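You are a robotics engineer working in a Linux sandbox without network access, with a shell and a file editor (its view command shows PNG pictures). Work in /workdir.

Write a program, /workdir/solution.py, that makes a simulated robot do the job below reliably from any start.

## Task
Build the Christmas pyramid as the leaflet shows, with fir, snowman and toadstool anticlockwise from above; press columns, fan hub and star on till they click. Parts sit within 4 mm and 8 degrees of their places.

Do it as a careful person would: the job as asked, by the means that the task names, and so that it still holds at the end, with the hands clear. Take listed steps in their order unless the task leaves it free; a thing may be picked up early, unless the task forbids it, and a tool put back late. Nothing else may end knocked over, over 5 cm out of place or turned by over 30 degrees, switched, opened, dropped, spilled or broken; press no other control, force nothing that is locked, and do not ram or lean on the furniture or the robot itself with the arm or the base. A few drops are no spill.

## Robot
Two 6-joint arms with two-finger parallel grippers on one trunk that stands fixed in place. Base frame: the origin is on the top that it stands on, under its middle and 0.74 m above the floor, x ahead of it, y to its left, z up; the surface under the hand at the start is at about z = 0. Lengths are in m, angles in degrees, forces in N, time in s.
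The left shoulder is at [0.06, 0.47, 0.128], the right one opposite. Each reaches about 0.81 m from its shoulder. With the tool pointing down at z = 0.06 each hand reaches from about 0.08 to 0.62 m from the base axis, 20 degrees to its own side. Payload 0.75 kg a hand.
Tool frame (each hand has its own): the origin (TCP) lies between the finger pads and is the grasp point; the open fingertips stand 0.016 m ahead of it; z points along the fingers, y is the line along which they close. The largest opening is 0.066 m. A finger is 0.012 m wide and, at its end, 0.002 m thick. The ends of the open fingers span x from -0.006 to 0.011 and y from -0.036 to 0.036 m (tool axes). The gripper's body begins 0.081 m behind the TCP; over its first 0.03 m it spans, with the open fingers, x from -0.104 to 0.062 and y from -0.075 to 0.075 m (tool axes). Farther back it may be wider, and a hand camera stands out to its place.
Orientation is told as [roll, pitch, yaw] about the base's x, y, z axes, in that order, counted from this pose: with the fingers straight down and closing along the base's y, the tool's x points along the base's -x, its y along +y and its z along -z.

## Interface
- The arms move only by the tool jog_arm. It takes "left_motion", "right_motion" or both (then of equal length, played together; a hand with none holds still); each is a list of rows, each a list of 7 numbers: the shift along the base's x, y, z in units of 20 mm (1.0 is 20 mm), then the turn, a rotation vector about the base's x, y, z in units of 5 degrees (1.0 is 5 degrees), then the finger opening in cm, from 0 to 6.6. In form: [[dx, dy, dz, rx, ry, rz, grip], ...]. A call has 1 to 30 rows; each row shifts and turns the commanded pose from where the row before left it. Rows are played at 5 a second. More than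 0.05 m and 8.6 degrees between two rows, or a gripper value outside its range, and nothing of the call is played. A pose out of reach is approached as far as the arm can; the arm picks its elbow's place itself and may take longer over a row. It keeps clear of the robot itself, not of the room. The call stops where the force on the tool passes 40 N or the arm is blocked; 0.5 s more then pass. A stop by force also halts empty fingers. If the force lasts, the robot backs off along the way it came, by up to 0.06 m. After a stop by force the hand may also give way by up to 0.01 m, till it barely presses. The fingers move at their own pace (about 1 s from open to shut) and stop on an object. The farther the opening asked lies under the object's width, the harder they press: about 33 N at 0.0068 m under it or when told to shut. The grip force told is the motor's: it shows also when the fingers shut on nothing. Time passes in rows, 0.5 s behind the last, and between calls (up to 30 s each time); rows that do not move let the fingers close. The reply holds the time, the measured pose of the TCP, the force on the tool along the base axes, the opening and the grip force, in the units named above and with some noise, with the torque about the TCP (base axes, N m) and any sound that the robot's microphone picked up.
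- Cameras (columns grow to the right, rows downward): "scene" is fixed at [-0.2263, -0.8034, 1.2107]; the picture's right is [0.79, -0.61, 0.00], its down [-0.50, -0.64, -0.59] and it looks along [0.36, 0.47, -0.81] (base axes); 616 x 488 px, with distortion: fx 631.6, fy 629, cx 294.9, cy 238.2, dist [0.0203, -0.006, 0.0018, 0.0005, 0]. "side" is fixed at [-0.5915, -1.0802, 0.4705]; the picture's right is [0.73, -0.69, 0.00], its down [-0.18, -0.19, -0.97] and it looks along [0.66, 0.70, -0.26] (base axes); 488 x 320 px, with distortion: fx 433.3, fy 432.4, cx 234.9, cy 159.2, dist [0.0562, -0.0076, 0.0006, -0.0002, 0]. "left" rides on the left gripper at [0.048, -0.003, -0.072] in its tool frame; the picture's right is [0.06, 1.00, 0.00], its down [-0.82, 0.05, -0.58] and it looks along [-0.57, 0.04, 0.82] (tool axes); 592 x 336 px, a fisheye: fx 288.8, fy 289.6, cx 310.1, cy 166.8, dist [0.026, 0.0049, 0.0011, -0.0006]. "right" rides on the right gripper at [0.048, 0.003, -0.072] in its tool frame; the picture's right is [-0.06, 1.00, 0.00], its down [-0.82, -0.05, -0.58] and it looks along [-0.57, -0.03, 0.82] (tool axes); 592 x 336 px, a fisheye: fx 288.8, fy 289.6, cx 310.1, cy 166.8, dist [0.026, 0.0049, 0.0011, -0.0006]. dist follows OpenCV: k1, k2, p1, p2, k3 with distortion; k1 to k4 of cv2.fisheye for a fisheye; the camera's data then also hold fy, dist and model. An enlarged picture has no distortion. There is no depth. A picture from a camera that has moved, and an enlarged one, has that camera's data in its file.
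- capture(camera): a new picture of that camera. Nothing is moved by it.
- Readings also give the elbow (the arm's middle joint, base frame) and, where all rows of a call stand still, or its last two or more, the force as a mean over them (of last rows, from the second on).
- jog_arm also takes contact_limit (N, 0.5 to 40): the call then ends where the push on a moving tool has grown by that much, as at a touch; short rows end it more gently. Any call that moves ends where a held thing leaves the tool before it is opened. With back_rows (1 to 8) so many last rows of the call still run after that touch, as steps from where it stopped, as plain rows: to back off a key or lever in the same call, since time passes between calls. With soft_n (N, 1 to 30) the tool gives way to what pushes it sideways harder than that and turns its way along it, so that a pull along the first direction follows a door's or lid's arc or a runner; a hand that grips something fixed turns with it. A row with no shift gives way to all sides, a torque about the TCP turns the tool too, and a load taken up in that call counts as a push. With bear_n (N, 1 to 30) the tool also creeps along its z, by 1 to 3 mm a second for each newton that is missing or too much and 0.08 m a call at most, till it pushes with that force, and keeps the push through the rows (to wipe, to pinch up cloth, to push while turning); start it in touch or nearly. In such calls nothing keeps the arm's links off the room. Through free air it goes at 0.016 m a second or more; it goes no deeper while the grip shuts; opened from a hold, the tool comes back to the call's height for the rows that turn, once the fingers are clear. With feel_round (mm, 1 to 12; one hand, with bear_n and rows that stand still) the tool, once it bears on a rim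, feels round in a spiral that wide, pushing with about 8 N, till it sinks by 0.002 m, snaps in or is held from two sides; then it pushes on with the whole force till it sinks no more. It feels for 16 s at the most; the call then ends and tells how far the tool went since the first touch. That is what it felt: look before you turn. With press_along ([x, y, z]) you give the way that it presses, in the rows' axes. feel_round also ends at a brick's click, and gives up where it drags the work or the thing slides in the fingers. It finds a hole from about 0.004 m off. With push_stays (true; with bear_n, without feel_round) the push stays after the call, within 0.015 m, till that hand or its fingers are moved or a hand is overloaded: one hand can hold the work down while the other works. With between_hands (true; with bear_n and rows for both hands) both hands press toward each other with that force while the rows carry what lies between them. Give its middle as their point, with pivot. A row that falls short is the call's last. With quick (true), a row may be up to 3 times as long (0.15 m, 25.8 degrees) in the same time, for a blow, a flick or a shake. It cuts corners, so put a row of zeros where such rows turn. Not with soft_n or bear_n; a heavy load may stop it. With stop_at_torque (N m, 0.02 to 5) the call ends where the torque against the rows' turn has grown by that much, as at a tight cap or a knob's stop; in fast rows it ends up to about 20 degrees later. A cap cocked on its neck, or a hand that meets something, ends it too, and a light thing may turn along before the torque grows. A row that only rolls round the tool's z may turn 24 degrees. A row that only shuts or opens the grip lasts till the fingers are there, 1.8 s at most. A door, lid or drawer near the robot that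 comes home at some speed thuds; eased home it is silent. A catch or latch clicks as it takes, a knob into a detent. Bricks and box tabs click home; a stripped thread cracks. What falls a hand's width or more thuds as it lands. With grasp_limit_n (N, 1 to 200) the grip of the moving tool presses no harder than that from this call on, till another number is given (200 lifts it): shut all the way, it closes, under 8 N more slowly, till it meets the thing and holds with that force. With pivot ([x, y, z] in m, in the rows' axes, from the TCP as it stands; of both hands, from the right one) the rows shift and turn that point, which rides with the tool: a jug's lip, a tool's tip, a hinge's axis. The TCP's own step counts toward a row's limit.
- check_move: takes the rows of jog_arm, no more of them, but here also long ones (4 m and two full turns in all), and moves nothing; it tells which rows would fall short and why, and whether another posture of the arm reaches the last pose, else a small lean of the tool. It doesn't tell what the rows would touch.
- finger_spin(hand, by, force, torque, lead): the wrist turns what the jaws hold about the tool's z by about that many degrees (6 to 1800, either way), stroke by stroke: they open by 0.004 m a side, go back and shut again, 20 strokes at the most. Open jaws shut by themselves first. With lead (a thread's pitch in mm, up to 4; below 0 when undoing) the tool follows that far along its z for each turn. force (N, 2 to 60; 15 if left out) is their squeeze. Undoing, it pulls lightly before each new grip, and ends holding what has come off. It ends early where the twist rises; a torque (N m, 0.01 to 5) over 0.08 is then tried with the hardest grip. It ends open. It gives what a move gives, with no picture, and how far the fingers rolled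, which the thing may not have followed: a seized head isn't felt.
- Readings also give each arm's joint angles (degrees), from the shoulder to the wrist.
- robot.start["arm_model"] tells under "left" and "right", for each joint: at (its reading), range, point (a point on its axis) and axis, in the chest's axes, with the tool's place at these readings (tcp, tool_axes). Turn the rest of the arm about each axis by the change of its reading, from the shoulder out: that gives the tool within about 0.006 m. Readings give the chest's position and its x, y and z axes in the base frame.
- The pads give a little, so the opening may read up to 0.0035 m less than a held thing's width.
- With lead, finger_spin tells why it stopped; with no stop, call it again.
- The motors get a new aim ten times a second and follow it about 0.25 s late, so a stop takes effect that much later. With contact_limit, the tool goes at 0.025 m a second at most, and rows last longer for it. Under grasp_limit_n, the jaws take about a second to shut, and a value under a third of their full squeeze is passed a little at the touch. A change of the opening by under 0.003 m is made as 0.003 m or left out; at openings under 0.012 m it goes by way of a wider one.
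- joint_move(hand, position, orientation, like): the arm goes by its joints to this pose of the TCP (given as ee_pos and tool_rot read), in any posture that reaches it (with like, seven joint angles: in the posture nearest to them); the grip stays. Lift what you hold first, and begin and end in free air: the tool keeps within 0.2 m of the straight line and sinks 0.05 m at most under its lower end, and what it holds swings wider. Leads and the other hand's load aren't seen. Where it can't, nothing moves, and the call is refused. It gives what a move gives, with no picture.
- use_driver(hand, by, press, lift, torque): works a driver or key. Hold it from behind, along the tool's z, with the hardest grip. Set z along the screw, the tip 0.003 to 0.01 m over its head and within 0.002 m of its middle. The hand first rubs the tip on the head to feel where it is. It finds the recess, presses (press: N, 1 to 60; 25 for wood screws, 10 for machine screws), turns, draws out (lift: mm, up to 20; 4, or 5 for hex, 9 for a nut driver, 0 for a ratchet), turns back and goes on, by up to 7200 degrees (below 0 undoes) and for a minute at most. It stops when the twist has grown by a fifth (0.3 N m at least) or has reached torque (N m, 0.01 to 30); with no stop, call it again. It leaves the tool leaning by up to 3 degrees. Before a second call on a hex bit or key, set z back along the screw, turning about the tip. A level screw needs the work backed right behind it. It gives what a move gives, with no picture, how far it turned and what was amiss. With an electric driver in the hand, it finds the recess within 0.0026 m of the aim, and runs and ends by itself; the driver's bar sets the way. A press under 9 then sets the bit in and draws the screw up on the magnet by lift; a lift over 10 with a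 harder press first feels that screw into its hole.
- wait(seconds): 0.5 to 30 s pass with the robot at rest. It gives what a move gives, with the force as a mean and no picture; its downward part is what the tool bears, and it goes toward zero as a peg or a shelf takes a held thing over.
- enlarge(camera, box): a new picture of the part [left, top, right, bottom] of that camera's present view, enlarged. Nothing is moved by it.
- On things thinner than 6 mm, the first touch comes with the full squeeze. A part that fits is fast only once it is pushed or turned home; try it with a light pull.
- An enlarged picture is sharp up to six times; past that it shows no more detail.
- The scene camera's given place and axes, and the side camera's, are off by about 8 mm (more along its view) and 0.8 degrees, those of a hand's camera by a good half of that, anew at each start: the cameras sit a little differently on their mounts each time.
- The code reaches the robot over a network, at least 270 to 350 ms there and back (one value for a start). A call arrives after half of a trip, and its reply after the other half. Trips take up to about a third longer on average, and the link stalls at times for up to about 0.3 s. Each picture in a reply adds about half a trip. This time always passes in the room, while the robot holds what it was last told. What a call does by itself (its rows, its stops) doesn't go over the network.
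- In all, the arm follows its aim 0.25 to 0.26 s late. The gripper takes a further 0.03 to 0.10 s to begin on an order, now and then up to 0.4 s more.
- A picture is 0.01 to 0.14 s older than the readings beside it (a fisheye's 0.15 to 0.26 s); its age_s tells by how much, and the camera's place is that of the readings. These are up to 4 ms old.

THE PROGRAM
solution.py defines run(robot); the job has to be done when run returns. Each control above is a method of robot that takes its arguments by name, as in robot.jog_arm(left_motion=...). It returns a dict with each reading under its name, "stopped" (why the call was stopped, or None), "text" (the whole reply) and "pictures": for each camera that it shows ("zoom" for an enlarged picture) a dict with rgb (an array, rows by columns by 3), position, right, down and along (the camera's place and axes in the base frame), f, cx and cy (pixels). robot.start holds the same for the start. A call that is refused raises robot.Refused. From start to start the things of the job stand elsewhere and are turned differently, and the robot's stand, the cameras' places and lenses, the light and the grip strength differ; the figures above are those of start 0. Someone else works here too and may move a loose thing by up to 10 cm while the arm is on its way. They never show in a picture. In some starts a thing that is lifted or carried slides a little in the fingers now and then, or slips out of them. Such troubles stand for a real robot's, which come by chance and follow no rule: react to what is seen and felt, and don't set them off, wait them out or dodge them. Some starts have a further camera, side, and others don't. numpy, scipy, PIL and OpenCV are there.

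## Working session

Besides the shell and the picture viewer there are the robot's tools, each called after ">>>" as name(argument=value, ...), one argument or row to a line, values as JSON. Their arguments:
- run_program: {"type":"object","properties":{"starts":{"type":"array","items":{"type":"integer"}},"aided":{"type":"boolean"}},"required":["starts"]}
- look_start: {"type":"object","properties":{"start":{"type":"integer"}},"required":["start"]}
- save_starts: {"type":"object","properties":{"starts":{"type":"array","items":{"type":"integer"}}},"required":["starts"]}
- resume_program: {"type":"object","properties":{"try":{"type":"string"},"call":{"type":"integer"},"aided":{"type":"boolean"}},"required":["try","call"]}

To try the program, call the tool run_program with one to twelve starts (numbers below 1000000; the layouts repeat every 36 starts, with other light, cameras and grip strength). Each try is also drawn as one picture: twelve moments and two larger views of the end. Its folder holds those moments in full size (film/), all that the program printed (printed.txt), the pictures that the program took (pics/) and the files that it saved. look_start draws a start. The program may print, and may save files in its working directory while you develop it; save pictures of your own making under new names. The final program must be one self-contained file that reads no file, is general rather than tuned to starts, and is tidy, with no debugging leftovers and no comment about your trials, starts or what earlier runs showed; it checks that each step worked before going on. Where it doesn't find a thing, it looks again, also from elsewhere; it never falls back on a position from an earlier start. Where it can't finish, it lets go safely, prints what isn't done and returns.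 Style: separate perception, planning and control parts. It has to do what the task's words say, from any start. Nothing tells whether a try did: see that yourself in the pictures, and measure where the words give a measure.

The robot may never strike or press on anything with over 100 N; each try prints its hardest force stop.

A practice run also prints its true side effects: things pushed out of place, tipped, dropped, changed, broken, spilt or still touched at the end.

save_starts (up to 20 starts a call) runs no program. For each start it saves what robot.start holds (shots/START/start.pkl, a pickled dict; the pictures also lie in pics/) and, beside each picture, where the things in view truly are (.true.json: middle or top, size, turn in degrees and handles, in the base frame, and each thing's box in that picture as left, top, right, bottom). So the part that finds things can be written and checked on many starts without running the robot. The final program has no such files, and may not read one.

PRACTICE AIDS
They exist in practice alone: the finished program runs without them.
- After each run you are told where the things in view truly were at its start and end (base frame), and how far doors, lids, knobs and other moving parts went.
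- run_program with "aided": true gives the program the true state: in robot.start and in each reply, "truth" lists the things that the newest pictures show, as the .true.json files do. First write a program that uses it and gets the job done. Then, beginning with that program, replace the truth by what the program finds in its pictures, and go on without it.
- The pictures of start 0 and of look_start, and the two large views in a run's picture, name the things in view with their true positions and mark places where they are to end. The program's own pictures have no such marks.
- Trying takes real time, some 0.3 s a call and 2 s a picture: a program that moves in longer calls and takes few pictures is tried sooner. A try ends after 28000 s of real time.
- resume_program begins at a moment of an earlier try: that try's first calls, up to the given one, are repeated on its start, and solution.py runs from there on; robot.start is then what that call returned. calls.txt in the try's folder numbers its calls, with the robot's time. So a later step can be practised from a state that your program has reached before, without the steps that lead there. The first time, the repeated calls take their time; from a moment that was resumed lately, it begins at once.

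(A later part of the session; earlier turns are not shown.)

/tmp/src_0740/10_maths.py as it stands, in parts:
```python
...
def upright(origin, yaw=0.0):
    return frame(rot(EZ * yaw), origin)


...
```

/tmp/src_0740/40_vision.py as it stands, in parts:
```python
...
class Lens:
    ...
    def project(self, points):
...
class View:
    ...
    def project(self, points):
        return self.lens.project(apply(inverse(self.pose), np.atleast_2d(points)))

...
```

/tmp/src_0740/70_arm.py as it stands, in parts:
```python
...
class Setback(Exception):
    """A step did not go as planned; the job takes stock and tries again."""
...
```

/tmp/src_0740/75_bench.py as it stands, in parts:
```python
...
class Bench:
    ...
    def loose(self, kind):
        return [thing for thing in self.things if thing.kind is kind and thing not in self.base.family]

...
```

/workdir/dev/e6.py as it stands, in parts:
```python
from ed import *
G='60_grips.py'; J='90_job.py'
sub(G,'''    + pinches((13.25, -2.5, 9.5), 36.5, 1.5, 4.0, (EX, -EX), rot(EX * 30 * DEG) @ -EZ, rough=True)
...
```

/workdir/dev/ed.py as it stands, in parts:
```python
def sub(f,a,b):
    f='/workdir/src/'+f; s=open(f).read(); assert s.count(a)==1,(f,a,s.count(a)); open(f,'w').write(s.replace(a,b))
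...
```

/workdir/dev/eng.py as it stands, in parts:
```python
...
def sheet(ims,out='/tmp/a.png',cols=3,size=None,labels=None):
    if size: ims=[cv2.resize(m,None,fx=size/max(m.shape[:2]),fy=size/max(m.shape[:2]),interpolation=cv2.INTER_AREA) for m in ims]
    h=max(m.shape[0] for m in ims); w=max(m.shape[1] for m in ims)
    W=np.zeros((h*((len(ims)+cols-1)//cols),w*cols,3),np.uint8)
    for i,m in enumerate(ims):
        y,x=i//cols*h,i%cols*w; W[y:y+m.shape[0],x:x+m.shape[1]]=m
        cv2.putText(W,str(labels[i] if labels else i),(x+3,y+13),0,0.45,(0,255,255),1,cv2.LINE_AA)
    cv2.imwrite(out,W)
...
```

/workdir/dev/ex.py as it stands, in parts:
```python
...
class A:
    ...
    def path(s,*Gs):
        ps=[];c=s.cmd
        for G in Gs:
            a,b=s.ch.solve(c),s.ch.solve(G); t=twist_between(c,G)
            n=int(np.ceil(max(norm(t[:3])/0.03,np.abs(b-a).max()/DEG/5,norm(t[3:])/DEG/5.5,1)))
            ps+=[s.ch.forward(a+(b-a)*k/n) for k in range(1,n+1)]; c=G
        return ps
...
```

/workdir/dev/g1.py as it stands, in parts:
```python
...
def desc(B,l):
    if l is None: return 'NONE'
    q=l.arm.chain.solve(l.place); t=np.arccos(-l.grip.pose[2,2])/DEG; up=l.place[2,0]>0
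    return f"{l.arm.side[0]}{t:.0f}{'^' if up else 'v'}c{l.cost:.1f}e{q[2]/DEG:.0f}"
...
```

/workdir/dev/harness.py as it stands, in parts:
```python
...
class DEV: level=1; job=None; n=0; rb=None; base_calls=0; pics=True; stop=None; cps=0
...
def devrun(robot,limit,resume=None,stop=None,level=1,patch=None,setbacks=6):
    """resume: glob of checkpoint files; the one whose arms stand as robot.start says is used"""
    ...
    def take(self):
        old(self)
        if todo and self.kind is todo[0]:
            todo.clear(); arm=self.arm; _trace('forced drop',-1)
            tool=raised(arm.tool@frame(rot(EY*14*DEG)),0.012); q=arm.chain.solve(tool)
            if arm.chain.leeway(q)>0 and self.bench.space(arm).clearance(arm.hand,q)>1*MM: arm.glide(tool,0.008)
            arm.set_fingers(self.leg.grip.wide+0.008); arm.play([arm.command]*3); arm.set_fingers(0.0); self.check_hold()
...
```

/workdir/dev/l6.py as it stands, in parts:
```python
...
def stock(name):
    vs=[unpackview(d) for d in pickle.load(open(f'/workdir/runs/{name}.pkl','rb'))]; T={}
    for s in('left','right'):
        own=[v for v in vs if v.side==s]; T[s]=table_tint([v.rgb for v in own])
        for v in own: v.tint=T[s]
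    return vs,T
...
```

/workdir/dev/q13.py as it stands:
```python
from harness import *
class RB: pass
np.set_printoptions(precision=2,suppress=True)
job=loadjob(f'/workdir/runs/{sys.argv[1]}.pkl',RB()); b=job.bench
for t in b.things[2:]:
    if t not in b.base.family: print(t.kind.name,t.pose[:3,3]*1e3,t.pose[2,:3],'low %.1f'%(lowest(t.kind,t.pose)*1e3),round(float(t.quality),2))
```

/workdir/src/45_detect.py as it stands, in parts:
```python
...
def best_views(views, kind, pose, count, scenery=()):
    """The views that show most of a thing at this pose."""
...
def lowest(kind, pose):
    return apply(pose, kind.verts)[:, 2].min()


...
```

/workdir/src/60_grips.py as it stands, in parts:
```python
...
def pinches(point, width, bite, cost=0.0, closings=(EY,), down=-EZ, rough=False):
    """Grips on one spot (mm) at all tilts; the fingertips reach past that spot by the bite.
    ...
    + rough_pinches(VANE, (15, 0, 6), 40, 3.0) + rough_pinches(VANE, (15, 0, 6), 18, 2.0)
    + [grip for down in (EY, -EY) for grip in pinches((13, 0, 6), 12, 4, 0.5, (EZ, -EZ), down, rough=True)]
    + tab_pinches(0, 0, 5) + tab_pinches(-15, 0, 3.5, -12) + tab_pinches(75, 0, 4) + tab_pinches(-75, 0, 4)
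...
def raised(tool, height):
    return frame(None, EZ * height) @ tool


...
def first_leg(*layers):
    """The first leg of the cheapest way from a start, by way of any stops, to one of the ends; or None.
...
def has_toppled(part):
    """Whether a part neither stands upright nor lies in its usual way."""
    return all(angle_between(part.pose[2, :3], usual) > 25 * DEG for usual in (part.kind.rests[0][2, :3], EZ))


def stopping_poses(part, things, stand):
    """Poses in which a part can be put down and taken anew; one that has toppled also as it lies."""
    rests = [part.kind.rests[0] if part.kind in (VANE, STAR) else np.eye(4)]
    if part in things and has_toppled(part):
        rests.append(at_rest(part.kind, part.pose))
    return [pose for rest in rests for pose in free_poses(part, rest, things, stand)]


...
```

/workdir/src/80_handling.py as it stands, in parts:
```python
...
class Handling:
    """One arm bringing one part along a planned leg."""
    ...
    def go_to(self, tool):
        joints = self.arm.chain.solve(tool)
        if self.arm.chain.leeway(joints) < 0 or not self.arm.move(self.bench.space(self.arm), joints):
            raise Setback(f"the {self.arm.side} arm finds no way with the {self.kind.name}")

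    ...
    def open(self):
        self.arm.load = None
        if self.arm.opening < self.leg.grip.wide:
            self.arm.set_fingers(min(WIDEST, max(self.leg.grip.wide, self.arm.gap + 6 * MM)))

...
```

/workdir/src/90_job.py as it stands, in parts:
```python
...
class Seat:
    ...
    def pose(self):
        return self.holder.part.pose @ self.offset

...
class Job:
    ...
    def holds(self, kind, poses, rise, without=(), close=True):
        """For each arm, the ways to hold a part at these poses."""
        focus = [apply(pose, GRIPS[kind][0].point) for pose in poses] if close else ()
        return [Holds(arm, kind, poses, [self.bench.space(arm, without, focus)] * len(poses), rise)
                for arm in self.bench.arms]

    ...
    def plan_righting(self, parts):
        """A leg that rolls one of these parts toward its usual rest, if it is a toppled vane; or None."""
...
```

```bash
cd /workdir/dev; cat > e7.py <<'E'
from ed import *
G='60_grips.py'; J='90_job.py'
sub(G,'''    + [grip for down in (EY, -EY) for grip in pinches((13''','''    + pinches((13.25, -2.5, 9.5), 36.5, 1.5, 8.0, (EX, -EX), rot(EX * 30 * DEG) @ -EZ, rough=True)
    + [grip for down in (EY, -EY) for grip in pinches((13''')
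E
python3 e7.py; cat harness.py | sed -n 1,200p; cat ../solution.py; cat eng.py
```

```text
"""dev harness: records calls, guards wall clock"""
from eng import *
import eng
T0=time.time()
import signal,threading
def guard(limit):
    def boom(*a): raise KeyboardInterrupt('wall clock')
    signal.signal(signal.SIGALRM,boom); signal.alarm(int(limit))
    t=threading.Timer(limit+45,lambda: os._exit(3)); t.daemon=True; t.start()
class Rec:
    def __init__(s,robot,limit=3000):
        s.rb=robot; s.start=robot.start; s.Refused=robot.Refused; s.log=[]; s.limit=limit; s.n=0; guard(limit)
    def __getattr__(s,name):
        f=getattr(s.rb,name)
        def call(**k):
            if time.time()-T0>s.limit: raise KeyboardInterrupt('wall clock')
            r=f(**k); s.n+=1
            s.log.append((name,k,{a:b for a,b in r.items() if a not in('pictures','truth')})); s.last=r
            return r
        return call
def packview(v,**k):
    return dict(png=cv2.imencode('.png',v.rgb)[1],f=float(v.lens.focal[0]),fy=float(v.lens.focal[1]),cx=float(v.lens.centre[0]),cy=float(v.lens.centre[1]),pose=v.pose,side=v.side,gap=v.gap,read_joints=v.read_joints,tool=v.tool,**k)
def unpackview(d,tint=(0,0,0)):
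    v=View(dict(d,rgb=cv2.imdecode(d['png'],1)),d['pose'],tint); v.side=d['side']; v.gap=d['gap']; v.read_joints=d['read_joints']; v.tool=d['tool']; v.riders=finger_bodies(v.tool,v.gap); v.name=d.get('name'); return v
class Fake:
    """kinematic stand-in for offline planning"""
    class Refused(Exception): pass
    def __init__(s,start):
        s.start=start; s.r={k:v for k,v in start.items() if k!='pictures'}; s.rows=0; s.calls=0
    def put(s,h,G):
        s.r=dict(s.r); s.r[h+'_ee_pos'],s.r[h+'_tool_rot']=tool_values(G)
    def joint_move(s,hand,position,orientation,like=None): s.put(hand,tool_pose(position,orientation)); return s.r
    def jog_arm(s,**k):
        s.calls+=1
        for h in('left','right'):
            if h+'_motion' in k:
                G=tool_pose(s.r[h+'_ee_pos'],s.r[h+'_tool_rot'])
                for r in k[h+'_motion']: G=tool_pose(*tool_values(nudged(G,np.r_[np.array(r[:3])*.02,np.array(r[3:6])*5*DEG]))); s.rows+=1
                s.put(h,G); s.r[h+'_finger_gap']=r[6]/100
        return s.r
def startof(n): return pickle.load(open(f'/workdir/shots/{n}/start.pkl','rb'))
def truthof(n):
    t={}
    for f in glob.glob(f'/workdir/shots/{n}/pics/*.true.json'):
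        for x in json.load(open(f))['things']: t[(x['name'],tuple(x['centre']))]=x
    return list(t.values())
import io,traceback
class DEV: level=1; job=None; n=0; rb=None; base_calls=0; pics=True; stop=None; cps=0
def _trace(text,level=0,view=None,kind=None,pose=None,scenery=()):
    t=max(a.reply.get('time_s',0) for a in DEV.job.bench.arms) if DEV.job else 0
    tag=''
    if view is not None and DEV.pics:
        DEV.n+=1; tag=f' [{DEV.n}]'; pickle.dump((packview(view),kind.name,pose,text),open(f'v{DEV.n:03d}.pkl','wb'))
    line=f"{t:5.0f} {text}{tag}"; open('trace.txt','a').write(line+'\n')
    if level<=DEV.level: print(line,flush=True)
def _desc(l):
    q=l.arm.chain.solve(l.place); t=np.arccos(-l.grip.pose[2,2])/DEG
    return f"{l.arm.side[0]} tilt{t:.0f}{'^' if l.place[2,0]>0 else 'v'} pt{(l.grip.point*1e3).round().tolist()} c{l.cost:.1f} e{q[2]/DEG:.0f}"
def _sounds(arm): return [l for l in arm.reply['text'].split('\n') if 'ound' in l or 'click' in l or 'hear' in l] or ''
def _objs():
    o={('k',v.name):v for v in vars(eng).values() if isinstance(v,Kind)}
    for k,gs in GRIPS.items(): o.update({('g',k.name,i):g for i,g in enumerate(gs)})
    return o
def dumpjob(job,f):
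    ids={id(v):k for k,v in _objs().items()}; ids[id(job.bench.arms[0].robot)]=('robot',)
    class P(pickle.Pickler):
        def persistent_id(s,o): return ids.get(id(o))
    for a in job.bench.arms: a.reply={k:v for k,v in a.reply.items() if k not in('pictures','truth')}
    P(open(f,'wb')).dump(job)
def loadjob(f,robot):
    o=_objs(); o[('robot',)]=robot
    class U(pickle.Unpickler):
        def persistent_load(s,p): return o[tuple(p)]
    j=U(open(f,'rb')).load()
    for a in j.bench.arms: a.tint=tuple(a.tint)
    return j
def _checkpoint(job,troubled=False):
    if job.steps is None: return
    n=DEV.base_calls+DEV.rb.n; job.troubled=troubled; dumpjob(job,f'cp{n}.pkl'); _trace(f'checkpoint {n} real {time.time()-T0:.0f} cpu {time.process_time():.0f}',0)
    DEV.cps+=1
    if DEV.stop and DEV.cps>DEV.stop: raise KeyboardInterrupt('enough')
eng.trace=_trace; eng.desc=_desc; eng.sounds=_sounds; eng.checkpoint=_checkpoint; eng.TW=TW=np.r_[[MM]*3,[DEG]*3]
def devrun(robot,limit,resume=None,stop=None,level=1,patch=None,setbacks=6):
    """resume: glob of checkpoint files; the one whose arms stand as robot.start says is used"""
    np.set_printoptions(precision=1,suppress=True,linewidth=170)
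    global T0; T0=time.time()
    rb=Rec(robot,limit); DEV.rb=rb; DEV.stop=stop; DEV.level=level
    try:
        if resume:
            best=None
            for f in glob.glob('/workdir/runs/'+resume):
                j=loadjob(f,rb); d=sum(norm(np.subtract(a.reading('ee_pos'),robot.start[a.side+'_ee_pos'])) for a in j.bench.arms) if 'left_ee_pos' in robot.start else 0
                if best is None or d<best[0]: best=(d,f,j)
            job=best[2]; DEV.base_calls=int(best[1].split('/cp')[1][:-4]); print('resumed',best[:2])
        else: job=Job(rb)
        DEV.job=job
        job.MOST_SETBACKS=setbacks
        if patch: patch(job)
        if getattr(job,'troubled',False): job.recover()
        job.run()
    except KeyboardInterrupt as e: print('stopped:',e)
    except Exception: print(traceback.format_exc(limit=-4)); print(rb.log[-1][2]['text'][:900] if rb.log else '')
    finally: pickle.dump(rb.log,open('log.pkl','wb')); print('calls',rb.n,'real',round(time.time()-T0),'cpu',round(time.process_time()))
def _keep(views):
    DEV.stock=getattr(DEV,'stock',0)+1; pickle.dump([packview(v) for v in views],open(f'stock{DEV.stock}.pkl','wb'))
eng.keepviews=_keep
def force_drop(kinds):
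    """dev only: lets one part fall after its lift, to practise the recovery"""
    i=int.from_bytes(os.urandom(2),'big')%len(kinds)
    for n in range(len(kinds)):
        try: os.mkdir(f'/workdir/dev/lk/{n}'); i=n; break
        except OSError: pass
    todo=[kinds[i]]; print('forced drop:',i,todo[0] and todo[0].name); old=Handling.take
    def take(self):
        old(self)
        if todo and self.kind is todo[0]:
            todo.clear(); arm=self.arm; _trace('forced drop',-1)
            tool=raised(arm.tool@frame(rot(EY*14*DEG)),0.012); q=arm.chain.solve(tool)
            if arm.chain.leeway(q)>0 and self.bench.space(arm).clearance(arm.hand,q)>1*MM: arm.glide(tool,0.008)
            arm.set_fingers(self.leg.grip.wide+0.008); arm.play([arm.command]*3); arm.set_fingers(0.0); self.check_hold()
    Handling.take=take
import sys; sys.path.insert(0,'/workdir/dev')
from harness import *
def run(robot):
    force_drop([COLUMN,None,TAPER,None,FIR,None,VANE,None])
    devrun(robot,3700,level=-1,setbacks=7)
import glob,os,pickle,time,sys,json
for _f in sorted(glob.glob('/workdir/src/*.py')):
    exec(compile(open(_f).read(),_f,'exec'),globals())
np.set_printoptions(precision=3,suppress=True,linewidth=170)
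def overlay(view,bodies,scenery=(),up=1,crop=False):
    im=np.ascontiguousarray(view.rgb[...,::-1]); im=cv2.resize(im,None,fx=up,fy=up,interpolation=cv2.INTER_CUBIC)
    allp=[]
    for i,(m,p) in enumerate(bodies):
        if p is None: continue
        o=Outline(view,m,p,list(scenery)+[b for j,b in enumerate(bodies) if j!=i and b[1] is not None],most=700)
        for u,pl in zip(o.pixels,o.plain):
            cv2.circle(im,tuple(np.rint(((u+.5)*up-.5)*8).astype(int)),6,(0,255,0) if pl else (255,0,255),-1,cv2.LINE_AA,3)
        allp.append(o.pixels)
    if crop and allp and len(np.vstack(allp)):
        a=np.vstack(allp)*up; c=(a.min(0)+a.max(0))/2; w=max(np.ptp(a,axis=0).max()*0.62,40)
        M=np.array([[crop/2/w,0,-(c[0]-w)*crop/2/w],[0,crop/2/w,-(c[1]-w)*crop/2/w]]); im=cv2.warpAffine(im,M,(crop,crop),flags=cv2.INTER_LINEAR)
    return im
def sheet(ims,out='/tmp/a.png',cols=3,size=None,labels=None):
    if size: ims=[cv2.resize(m,None,fx=size/max(m.shape[:2]),fy=size/max(m.shape[:2]),interpolation=cv2.INTER_AREA) for m in ims]
    h=max(m.shape[0] for m in ims); w=max(m.shape[1] for m in ims)
    W=np.zeros((h*((len(ims)+cols-1)//cols),w*cols,3),np.uint8)
    for i,m in enumerate(ims):
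        y,x=i//cols*h,i%cols*w; W[y:y+m.shape[0],x:x+m.shape[1]]=m
        cv2.putText(W,str(labels[i] if labels else i),(x+3,y+13),0,0.45,(0,255,255),1,cv2.LINE_AA)
    cv2.imwrite(out,W)
def loadpic(path):
    p=json.load(open(path[:-4]+'.json')); p['rgb']=cv2.imread(path)[...,::-1].copy(); return p
def scatter(x,y,c=None,xr=None,yr=None,size=(440,330),cr=None):
    x,y=np.array(x),np.array(y); xr=xr or (x.min(),x.max()); yr=yr or (y.min(),y.max()); im=np.full((size[1],size[0],3),255,np.uint8)
    c=np.zeros(len(x)) if c is None else np.array(c,float); cr=cr or (c.min(),c.max()+1e-9)
    cols=cv2.applyColorMap((np.clip((c-cr[0])/(cr[1]-cr[0]),0,1)*255).astype(np.uint8)[:,None],cv2.COLORMAP_JET)[:,0]
    X=lambda v:int(35+(v-xr[0])/(xr[1]-xr[0])*(size[0]-45)); Y=lambda v:int(size[1]-18-(v-yr[0])/(yr[1]-yr[0])*(size[1]-28))
    for v in np.linspace(*xr,6): cv2.line(im,(X(v),0),(X(v),size[1]),(220,)*3); cv2.putText(im,f'{v:.3g}',(X(v)-14,size[1]-3),0,.35,(0,0,0))
    for v in np.linspace(*yr,6): cv2.line(im,(0,Y(v)),(size[0],Y(v)),(220,)*3); cv2.putText(im,f'{v:.3g}',(0,Y(v)+3),0,.35,(0,0,0))
    for a,b,k in zip(x,y,cols): cv2.circle(im,(X(a),Y(b)),2,tuple(map(int,k)),-1)
    return im
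```

```bash
cd /workdir; cat > solution.py <<'E'
import sys; sys.path.insert(0,'/workdir/dev')
from harness import *
def patch(job):
    def next_move():
        B=job.bench; now=max(a.reply.get('time_s',0) for a in B.arms)
        eng.trace('rolls '+str([(round(np.arctan2(v.pose[2,1],v.pose[2,2])/DEG),round(float(v.quality),2)) for v in B.loose(VANE)]),-1)
        if now>760: raise KeyboardInterrupt('enough')
        move=job.plan_righting(B.loose(VANE))
        if move:
            p=move[2].pose; eng.trace(f'righting w{move[1].grip.width*1e3:.0f} {eng.desc(move[1])} to {np.arctan2(p[2,1],p[2,2])/DEG:.0f}+{lowest(VANE,p)*1e3:.0f}',-1); return move
        if now>600: raise KeyboardInterrupt('enough')
        for v in B.loose(VANE):
            if has_toppled(v) or v.pose[2,3]>.02: continue
            poses=stopping_poses(v,B.things,B.stand); leg=first_leg(job.holds(VANE,[v.pose],LIFT,[v]),job.holds(VANE,poses,LIFT,[v],close=False))
            if leg and leg.cost<5:
                h=job.handling=Handling(B,v,leg); h.take(); h.go_to(raised(leg.place,.10)); h.open(); job.handling=None
                raise Setback('test drop')
        raise KeyboardInterrupt('none')
    job.next_move=next_move
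def run(robot):
    devrun(robot,1100,level=-1,setbacks=7,patch=patch)
E
```

```text
(no output)
```

>>> run_program(
  starts=[52,54,55],
)

```text
start 52: the program ran to its end; ended at 209 s after 87 calls; force stops 0; side effects: none; picture: runs/036_start52/film.png
truly, at the start (base frame, m): round pyramid base middle [0.366, 0.014, 0.023], turned -80.0 degrees; spindle turntable middle [0.282, -0.202, 0.068], turned -8.0 degrees; little fir middle [0.231, -0.307, 0.028], turned -164.0 degrees; little snowman middle [0.074, -0.185, 0.026], turned 3.0 degrees; little toadstool middle [0.232, -0.488, 0.021], turned -72.0 degrees; thin taper middle [0.371, -0.412, 0.04], turned -73.0 degrees; thin taper middle [0.424, -0.396, 0.04], turned -73.0 degrees; thin taper middle [0.477, -0.38, 0.04], turned -73.0 degrees; three-armed yoke middle [0.447, -0.195, 0.006], turned -90.0 degrees; fan vane middle [0.239, 0.413, 0.008], turned -172.0 degrees; fan vane middle [0.184, 0.327, 0.008], turned 34.0 degrees; fan vane middle [0.365, 0.257, 0.013], turned -93.0 degrees; fan vane middle [0.539, 0.284, 0.008], turned -16.0 degrees; fan vane middle [0.557, 0.452, 0.008], turned 50.0 degrees; fan vane middle [0.398, 0.494, 0.008], turned 55.0 degrees; turned column middle [0.355, -0.358, 0.078], turned -73.0 degrees
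truly, at the end (base frame, m): round pyramid base middle [0.366, 0.014, 0.023], turned -80.0 degrees; spindle turntable middle [0.282, -0.202, 0.068], turned -8.0 degrees; little fir middle [0.231, -0.307, 0.028], turned -164.0 degrees; little snowman middle [0.074, -0.185, 0.026], turned 3.0 degrees; little toadstool middle [0.232, -0.488, 0.021], turned -72.0 degrees; thin taper middle [0.371, -0.412, 0.04], turned -73.0 degrees; thin taper middle [0.424, -0.396, 0.04], turned -73.0 degrees; thin taper middle [0.477, -0.38, 0.04], turned -73.0 degrees; three-armed yoke middle [0.447, -0.195, 0.006], turned -90.0 degrees; fan vane middle [0.239, 0.413, 0.008], turned -172.0 degrees; fan vane middle [0.184, 0.327, 0.008], turned 34.0 degrees; fan vane middle [0.365, 0.257, 0.013], turned -93.0 degrees; fan vane middle [0.539, 0.284, 0.008], turned -16.0 degrees; fan vane middle [0.557, 0.452, 0.008], turned 50.0 degrees; fan vane middle [0.398, 0.494, 0.008], turned 55.0 degrees; turned column middle [0.355, -0.358, 0.078], turned -73.0 degrees
Traceback (most recent call last):
  File "/workdir/dev/harness.py", line 100, in devrun
    job.run()
    ~~~~~~~^^
  File "/workdir/src/90_job.py", line 360, in run
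    checkpoint(self, troubled)  # dev
    ~~~~~~~~~~^^^^^^^^^^^^^^^^
  File "/workdir/dev/harness.py", line 79, in _checkpoint
    n=DEV.base_calls+DEV.rb.n; job.troubled=troubled; dumpjob(job,f'cp{n}.pkl'); _trace(f'checkpoint {n} real {time.time()-T0:.0f} cpu {time.process_time():.0f}',0)
                                                      ~~~~~~~^^^^^^^^^^^^^^^^^^
  File "/workdir/dev/harness.py", line 69, in dumpjob
    P(open(f,'wb')).dump(job)
    ~~~~~~~~~~~~~~~~~~~~^^^^^
AttributeError: Can't get local object 'patch.<locals>.next_move'

1.82 times; it has an f, cx and cy of its own
calls 87 real 275 cpu 31

start 54: the program ran to its end; ended at 172 s after 72 calls; force stops 0; side effects: none; picture: runs/036_start54/film.png
truly, at the start (base frame, m): round pyramid base middle [0.38, 0.056, 0.023], turned -89.0 degrees; spindle turntable middle [0.279, -0.169, 0.068], turned -122.0 degrees; little fir middle [0.304, -0.287, 0.028], turned 13.0 degrees; little snowman middle [0.073, -0.155, 0.026], turned 35.0 degrees; little toadstool middle [0.345, -0.467, 0.021], turned 29.0 degrees; thin taper middle [0.457, -0.408, 0.04], turned -95.0 degrees; thin taper middle [0.511, -0.413, 0.04], turned -95.0 degrees; thin taper middle [0.566, -0.418, 0.04], turned -95.0 degrees; three-armed yoke middle [0.436, -0.19, 0.006], turned -88.0 degrees; fan vane middle [0.22, 0.373, 0.008], turned 84.0 degrees; fan vane middle [0.447, 0.181, 0.012], turned 14.0 degrees; fan vane middle [0.357, 0.331, 0.03], turned 172.0 degrees; fan vane middle [0.539, 0.473, 0.008], turned 9.0 degrees; fan vane middle [0.208, 0.045, 0.008], turned -92.0 degrees; fan vane middle [0.383, 0.477, 0.008], turned -10.0 degrees; turned column middle [0.462, -0.352, 0.078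], turned -95.0 degrees
truly, at the end (base frame, m): round pyramid base middle [0.38, 0.056, 0.023], turned -89.0 degrees; spindle turntable middle [0.279, -0.169, 0.068], turned -122.0 degrees; little fir middle [0.304, -0.287, 0.028], turned 13.0 degrees; little snowman middle [0.073, -0.155, 0.026], turned 35.0 degrees; little toadstool middle [0.345, -0.467, 0.021], turned 29.0 degrees; thin taper middle [0.457, -0.408, 0.04], turned -95.0 degrees; thin taper middle [0.511, -0.413, 0.04], turned -95.0 degrees; thin taper middle [0.566, -0.418, 0.04], turned -95.0 degrees; three-armed yoke middle [0.436, -0.19, 0.006], turned -88.0 degrees; fan vane middle [0.22, 0.373, 0.008], turned 84.0 degrees; fan vane middle [0.447, 0.181, 0.012], turned 14.0 degrees; fan vane middle [0.357, 0.331, 0.03], turned 172.0 degrees; fan vane middle [0.539, 0.473, 0.008], turned 9.0 degrees; fan vane middle [0.208, 0.045, 0.008], turned -92.0 degrees; fan vane middle [0.383, 0.477, 0.008], turned -10.0 degrees; turned column middle [0.462, -0.352, 0.078], turned -95.0 degrees
Traceback (most recent call last):
  File "/workdir/dev/harness.py", line 100, in devrun
    job.run()
    ~~~~~~~^^
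  File "/workdir/src/90_job.py", line 360, in run
    checkpoint(self, troubled)  # dev
    ~~~~~~~~~~^^^^^^^^^^^^^^^^
  File "/workdir/dev/harness.py", line 79, in _checkpoint
    n=DEV.base_calls+DEV.rb.n; job.troubled=troubled; dumpjob(job,f'cp{n}.pkl'); _trace(f'checkpoint {n} real {time.time()-T0:.0f} cpu {time.process_time():.0f}',0)
                                                      ~~~~~~~^^^^^^^^^^^^^^^^^^
  File "/workdir/dev/harness.py", line 69, in dumpjob
    P(open(f,'wb')).dump(job)
    ~~~~~~~~~~~~~~~~~~~~^^^^^
AttributeError: Can't get local object 'patch.<locals>.next_move'

2.10 times; it has an f, cx and cy of its own
calls 72 real 218 cpu 21

start 55: the program ran to its end; ended at 195 s after 74 calls; force stops 0; side effects: none; picture: runs/036_start55/film.png
truly, at the start (base frame, m): round pyramid base middle [0.362, -0.038, 0.023], turned -86.0 degrees; spindle turntable middle [0.148, -0.108, 0.068], turned 164.0 degrees; little fir middle [0.363, -0.574, 0.028], turned 33.0 degrees; little snowman middle [0.233, -0.535, 0.026], turned 118.0 degrees; little toadstool middle [0.081, -0.301, 0.021], turned 27.0 degrees; thin taper middle [0.402, -0.462, 0.04], turned -94.0 degrees; thin taper middle [0.457, -0.466, 0.04], turned -94.0 degrees; thin taper middle [0.512, -0.47, 0.04], turned -94.0 degrees; three-armed yoke middle [0.405, -0.245, 0.006], turned -89.0 degrees; fan vane middle [0.316, 0.339, 0.008], turned 4.0 degrees; fan vane middle [0.561, 0.392, 0.008], turned 62.0 degrees; fan vane middle [0.398, 0.45, 0.008], turned 103.0 degrees; fan vane middle [0.49, 0.302, 0.013], turned 75.0 degrees; fan vane middle [0.346, 0.189, 0.008], turned -124.0 degrees; fan vane middle [0.236, 0.13, 0.008], turned -114.0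 degrees; turned column middle [0.407, -0.406, 0.078], turned -94.0 degrees
truly, at the end (base frame, m): round pyramid base middle [0.362, -0.038, 0.023], turned -86.0 degrees; spindle turntable middle [0.148, -0.108, 0.068], turned 164.0 degrees; little fir middle [0.363, -0.574, 0.028], turned 33.0 degrees; little snowman middle [0.233, -0.535, 0.026], turned 118.0 degrees; little toadstool middle [0.081, -0.301, 0.021], turned 27.0 degrees; thin taper middle [0.402, -0.462, 0.04], turned -94.0 degrees; thin taper middle [0.457, -0.466, 0.04], turned -94.0 degrees; thin taper middle [0.512, -0.47, 0.04], turned -94.0 degrees; three-armed yoke middle [0.405, -0.245, 0.006], turned -89.0 degrees; fan vane middle [0.316, 0.339, 0.008], turned 4.0 degrees; fan vane middle [0.561, 0.392, 0.008], turned 62.0 degrees; fan vane middle [0.398, 0.45, 0.008], turned 103.0 degrees; fan vane middle [0.49, 0.302, 0.013], turned 75.0 degrees; fan vane middle [0.346, 0.189, 0.008], turned -124.0 degrees; fan vane middle [0.236, 0.13, 0.008], turned -114.0 degrees; turned column middle [0.407, -0.406, 0.078], turned -94.0 degrees
Traceback (most recent call last):
  File "/workdir/dev/harness.py", line 100, in devrun
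    job.run()
    ~~~~~~~^^
  File "/workdir/src/90_job.py", line 360, in run
    checkpoint(self, troubled)  # dev
    ~~~~~~~~~~^^^^^^^^^^^^^^^^
  File "/workdir/dev/harness.py", line 79, in _checkpoint
    n=DEV.base_calls+DEV.rb.n; job.troubled=troubled; dumpjob(job,f'cp{n}.pkl'); _trace(f'checkpoint {n} real {time.time()-T0:.0f} cpu {time.process_time():.0f}',0)
                                                      ~~~~~~~^^^^^^^^^^^^^^^^^^
  File "/workdir/dev/harness.py", line 69, in dumpjob
    P(open(f,'wb')).dump(job)
    ~~~~~~~~~~~~~~~~~~~~^^^^^
AttributeError: Can't get local object 'patch.<locals>.next_move'

2.11 times; it has an f, cx and cy of its own
calls 74 real 251 cpu 27
```

```bash
cd /workdir/dev; for s in 52 54 55; do grep -h "rolls\|stock" ../runs/036_start$s/trace.txt | cut -c1-260; done; sed -n 266,330p ../runs/035_start88/trace.txt | grep -v "whole\|confirm\|occup\|land" | cut -c1-200; ls -v ../runs/035_start88 | grep ^cp | tail -5
```

```text
  208 stock [('rack', 0.67), ('tray', 0.75), ('turntable', 0.74), ('yoke', 0.8), ('hub', 0.66), ('column', 0.75), ('column', 0.7), ('column', 0.64), ('taper', 0.92), ('taper', 0.81), ('taper', 0.57), ('vane', 0.9), ('vane', 0.89), ('vane', 0.81), ('vane', 0.77
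  171 rolls [([-0.3, -0.6, 0.8], 0.71, np.float64(0.88)), ([-0.1, 0.5, -0.9], 0.82, np.float64(1.19))]
  171 stock [('rack', 0.59), ('tray', 0.73), ('turntable', 0.86), ('yoke', 0.96), ('hub', 0.73), ('column', 0.85), ('column', 0.82), ('column', 0.81), ('taper', 0.98), ('taper', 0.96), ('taper', 0.92), ('vane', 0.82), ('vane', 0.94), ('vane', 0.93), ('vane', 0
  194 rolls [([-0.2, -0.7, 0.7], np.float64(0.57), np.float64(0.72)), ([0.2, -1.0, 0.1], 0.89, np.float64(1.24))]
  194 stock [('rack', 0.69), ('tray', 0.76), ('turntable', 0.82), ('yoke', 0.98), ('hub', 0.71), ('column', 0.75), ('column', 0.75), ('column', 0.74), ('taper', 0.94), ('taper', 0.77), ('taper', 0.7), ('vane', 0.83), ('vane', 0.83), ('vane', 0.83), ('vane', 0.
 1067 checkpoint 412 real 1298 cpu 73
 1129 base anew q0.81 0.81 [ 0.9 -0.5 -0.3 -0.4 -0.2 -0.2]
 1141 stock [('rack', 0.82), ('tray', 0.73), ('yoke', 0.95), ('hub', 0.68), ('vane', 0.71), ('vane', 0.76), ('vane', 0.74), ('vane', 0.72), ('vane', 0.7), ('taper', 0.53), ('taper', 0.71), ('vane', 0.
 1202 base anew q0.78 0.78 [-0.3 -0.6 -0.3  0.  -0.2  0.2]
 1202 stock [('rack', 0.71), ('tray', 0.7), ('yoke', 0.78), ('hub', 0.7), ('vane', 0.75), ('vane', 0.84), ('vane', 0.76), ('vane', 0.71), ('vane', 0.67), ('taper', 0.75), ('taper', 0.79), ('vane', 0.7
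 1255 base anew q0.71 0.71 [ 0.  -0.  -0.2 -0.1  0.3 -0.4]
 1255 stock [('rack', 0.78), ('tray', 0.7), ('yoke', 0.75), ('hub', 0.74), ('vane', 0.82), ('vane', 0.9), ('vane', 0.84), ('vane', 0.75), ('vane', 0.71), ('taper', 0.77), ('taper', 0.8), ('vane', 0.76
 1255 checkpoint 508 real 1475 cpu 85
 1255 == taper r tilt20v pt[0.0, 0.0, 48.0] c0.3 e86 stop at [ 475.7 -376.5    9.7]
 1275 see taper q0.67 0.65 n99 [-2.7 -1.6  1.6  0.2 -0.1  2.2] [87]
 1279 see taper q0.94 0.88 n226 [ 4.6  0.5 -7.8  0.7 -0.1 13.3] [88]
 1279 pad miss [6.8 0.6 5.4]
 1279 !! the taper has been moved | None
 1279 checkpoint 514 real 1491 cpu 86
 1343 base anew q0.85 0.85 [-0.1  0.4 -0.1  0.3 -0.4  0.4]
 1355 stock [('rack', 0.8), ('tray', 0.76), ('yoke', 0.95), ('hub', 0.69), ('vane', 0.77), ('vane', 0.78), ('vane', 0.74), ('vane', 0.74), ('vane', 0.74), ('taper', 0.84), ('vane', 0.71), ('star', 0.6
 1421 base anew q0.79 0.79 [-0.7 -0.  -0.4 -0.2 -0.2 -0.3]
 1421 stock [('tray', 0.77), ('yoke', 0.82), ('hub', 0.7), ('vane', 0.75), ('vane', 0.81), ('vane', 0.71), ('vane', 0.75), ('vane', 0.74), ('taper', 0.88), ('vane', 0.71), ('star', 0.68), ('taper', 0.
 1478 base anew q0.80 0.80 [ 0.6 -0.7 -0.2 -0.3 -0.1  0.4]
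 1478 stock [('tray', 0.73), ('yoke', 0.9), ('hub', 0.72), ('vane', 0.85), ('vane', 0.87), ('vane', 0.72), ('vane', 0.76), ('vane', 0.75), ('taper', 0.91), ('vane', 0.72), ('star', 0.69), ('taper', 0.
 1478 checkpoint 610 real 1678 cpu 101
 1478 == star l tilt100v pt[0.0, 0.0, 7.0] c8.0 e123 stop at [233.7 204.   13.2]
 1488 see star q0.71 0.75 n340 [ 0.7 -0.1 -0.1  0.1 -0.4 -1.4] [94]
 1492 see star q0.65 0.63 n758 [ 0.5 -0.8 -4.8  1.1 -2.9  0.6] [95]
 1492 pad miss [0.7 0.  4.8]
 1497 see star q0.66 0.62 n748 [ 0.3 -0.  -0.3  0.4 -0.3 -0.1] [96]
 1497 pad miss [-0.6  0.4  0.9]
 1500 dipped [-0.2  0.9  0.7] F[3.4, -2.4, 5.7]
 1501 gap 16.8 of 17.9 force 33.4
 1503 gap 16.8 of 17.9 force 33.1
 1506 gap 16.8 of 17.9 force 33.2
 1506 see star q0.67 0.68 n336 [-0.4 -0.2  0.9  1.8 -0.1 -0.2] [97]
 1515 checkpoint 625 real 1710 cpu 103
 1515 == taper r tilt10v pt[0.0, 0.0, 48.0] c0.4 e98 stop at [ 477.3 -376.2    3.3]
 1522 see taper q0.94 0.95 n83 [ 1.9 -2.2 -0.3 -0.2 -0.   2.5] [98]
 1527 see taper q0.86 0.88 n217 [-1.1 -0.2  1.  -0.3 -0.   0.3] [99]
 1527 pad miss [ 2.2  1.1 -0.5]
 1529 gap 12.5 of 13.7 force 33.2
 1531 gap 12.5 of 13.7 force 32.7
 1536 gap 12.5 of 13.7 force 32.9
 1536 see taper q0.88 0.88 n182 [ 0.2 -0.2 -0.8  0.2 -0.4  0.8] [100]
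 1545 checkpoint 638 real 1734 cpu 104
 1545 == taper l tilt20v pt[0.0, 0.0, 48.0] c0.2 e89  at [ 219.6 -100.8    0. ]
 1555 see taper q0.94 0.94 n138 [ 2.8 -0.5 -2.2 -0.2 -0.1 -2.6] [101]
 1560 see taper q0.91 0.90 n366 [-0.  -0.4 -0.6  0.1  0.  -0.1] [102]
 1560 pad miss [0.5 0.2 1.3]
cp662.pkl
cp699.pkl
cp792.pkl
cp884.pkl
cp898.pkl
```

```bash
cd /workdir/dev; grep -n '!!\|==\|stock' ../runs/035_start88/trace.txt | tail -24 | sed "s/('\(vane\|yoke\|hub\|star\|tray\)', [0-9.]*),*//g" | cut -c1-200; timeout 60 python3 q13.py 035_start88/cp884; python3 - <<'E'
import cv2,glob
fs=sorted(glob.glob('/workdir/runs/035_start88/film/*')); print(fs[-3:])
E
```

```text
254: 1035 == taper r tilt20v pt[0.0, 0.0, 48.0] c0.3 e119 stop at [ 374.8 -409.4    5.3]
265: 1067 !! the taper is not between the fingers | None
275: 1141 stock [('rack', 0.82),         ('taper', 0.53), ('taper', 0.71),  ] missing ['taper']
277: 1202 stock [('rack', 0.71),         ('taper', 0.75), ('taper', 0.79),  ] missing ['taper']
279: 1255 stock [('rack', 0.78),         ('taper', 0.77), ('taper', 0.8),  ] missing ['taper']
281: 1255 == taper r tilt20v pt[0.0, 0.0, 48.0] c0.3 e86 stop at [ 475.7 -376.5    9.7]
286: 1279 !! the taper has been moved | None
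296: 1355 stock [('rack', 0.8),         ('taper', 0.84),   ('taper', 0.88)] missing ['taper']
298: 1421 stock [        ('taper', 0.88),   ('taper', 0.77), ('rack', 0.84)] missing ['taper']
300: 1478 stock [        ('taper', 0.91),   ('taper', 0.77), ('rack', 0.89)] missing ['taper']
302: 1478 == star l tilt100v pt[0.0, 0.0, 7.0] c8.0 e123 stop at [233.7 204.   13.2]
316: 1515 == taper r tilt10v pt[0.0, 0.0, 48.0] c0.4 e98 stop at [ 477.3 -376.2    3.3]
326: 1545 == taper l tilt20v pt[0.0, 0.0, 48.0] c0.2 e89  at [ 219.6 -100.8    0. ]
350: 1610 == taper r tilt20v pt[0.0, 0.0, 48.0] c0.3 e67  at [ 424.7 -396.3    0. ]
390: 1708 !! no taper can be brought to its place | None
400: 1776 stock [         ('rack', 0.95), ] missing ['taper']
402: 1842 stock [         ('rack', 0.89), ] missing ['taper']
404: 1897 stock [         ('rack', 0.72), ] missing ['taper']
406: 1897 !! no taper can be brought to its place | None
416: 1972 stock [         ('rack', 0.96), ] missing ['taper']
418: 2034 stock [         ('rack', 0.82), ] missing ['taper']
420: 2090 stock [         ('rack', 0.76), ] missing ['taper']
422: 2090 == star l tilt100v pt[0.0, 0.0, 7.0] c8.3 e123 stop at [234.2 204.9  10.9]
433: 2128 !! no taper can be brought to its place | None
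tray [416.52 322.78   1.86] [0.02 0.01 1.  ] low 0.0 0.69
yoke [ 431.28 -194.31    0.33] [-0.    0.01  1.  ] low 0.0 0.9
hub [144.45  97.62   0.18] [-0.01 -0.    1.  ] low 0.0 0.73
vane [499.9  296.71  15.84] [-0.19 -0.59  0.78] low 0.0 0.86
vane [531.33 423.19  15.65] [-0.18 -0.61  0.77] low 0.0 0.88
vane [280.78 420.23  21.52] [-0.27 -0.59  0.76] low 0.0 0.72
vane [373.47 462.76  15.69] [-0.18 -0.61  0.77] low 0.0 0.73
vane [368.7  300.34   6.25] [ 0.17 -0.98  0.06] low 0.0 0.77
vane [205.16 357.52  15.92] [-0.2  -0.58  0.79] low 0.0 0.76
rack [ 416.46 -368.54    0.68] [-0.   -0.01  1.  ] low 0.0 0.76
star [234.22 204.94  10.91] [-0.06  0.99 -0.16] low 0.0 0.73
['/workdir/runs/035_start88/film/09_1497s.png', '/workdir/runs/035_start88/film/10_1754s.png', '/workdir/runs/035_start88/film/11_2133s.png']
```

```bash
cd /workdir/dev; cat l2.py; cat > d11.py <<'E'
from l6 import *
import glob
vs,T=stock(sys.argv[1]); p=np.array(eval(sys.argv[2]))
k=RACK; vv=best_views(vs,k,upright(p),4); ims=[]
for v in vv:
    c=v.project(p)[0]; w=80; M=np.array([[2.7,0,-(c[0]-w)*2.7],[0,2.7,-(c[1]-w)*2.7]])
    ims.append(cv2.warpAffine(np.ascontiguousarray(v.rgb[...,::-1]),M,(432,432),flags=cv2.INTER_CUBIC))
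sheet(ims,cols=4,size=330)
E
timeout 60 python3 d11.py 035_start88/stock2 "(.41,-.39,.02)"
```

```text
from q2 import *
import re
d=f'/workdir/runs/{sys.argv[1]}'
last={}
for f in sorted(glob.glob(d+'/cp*.pkl'),key=lambda f:int(re.findall(r'cp(\d+)',f)[0])):
    job=loadjob(f,RB()); b=job.bench
    now={(t.kind.name,tuple((t.middle*1e3/8).round().astype(int)*8)):t for t in b.things if t not in b.base.family[1:] and t.kind.name in sys.argv[2:]}
    if set(now)!=set(last): print(f.split('/')[-1],[(t.kind.name,(t.middle*1e3).round().tolist(),round(float(t.quality),2)) for t in now.values()])
    last=now
```

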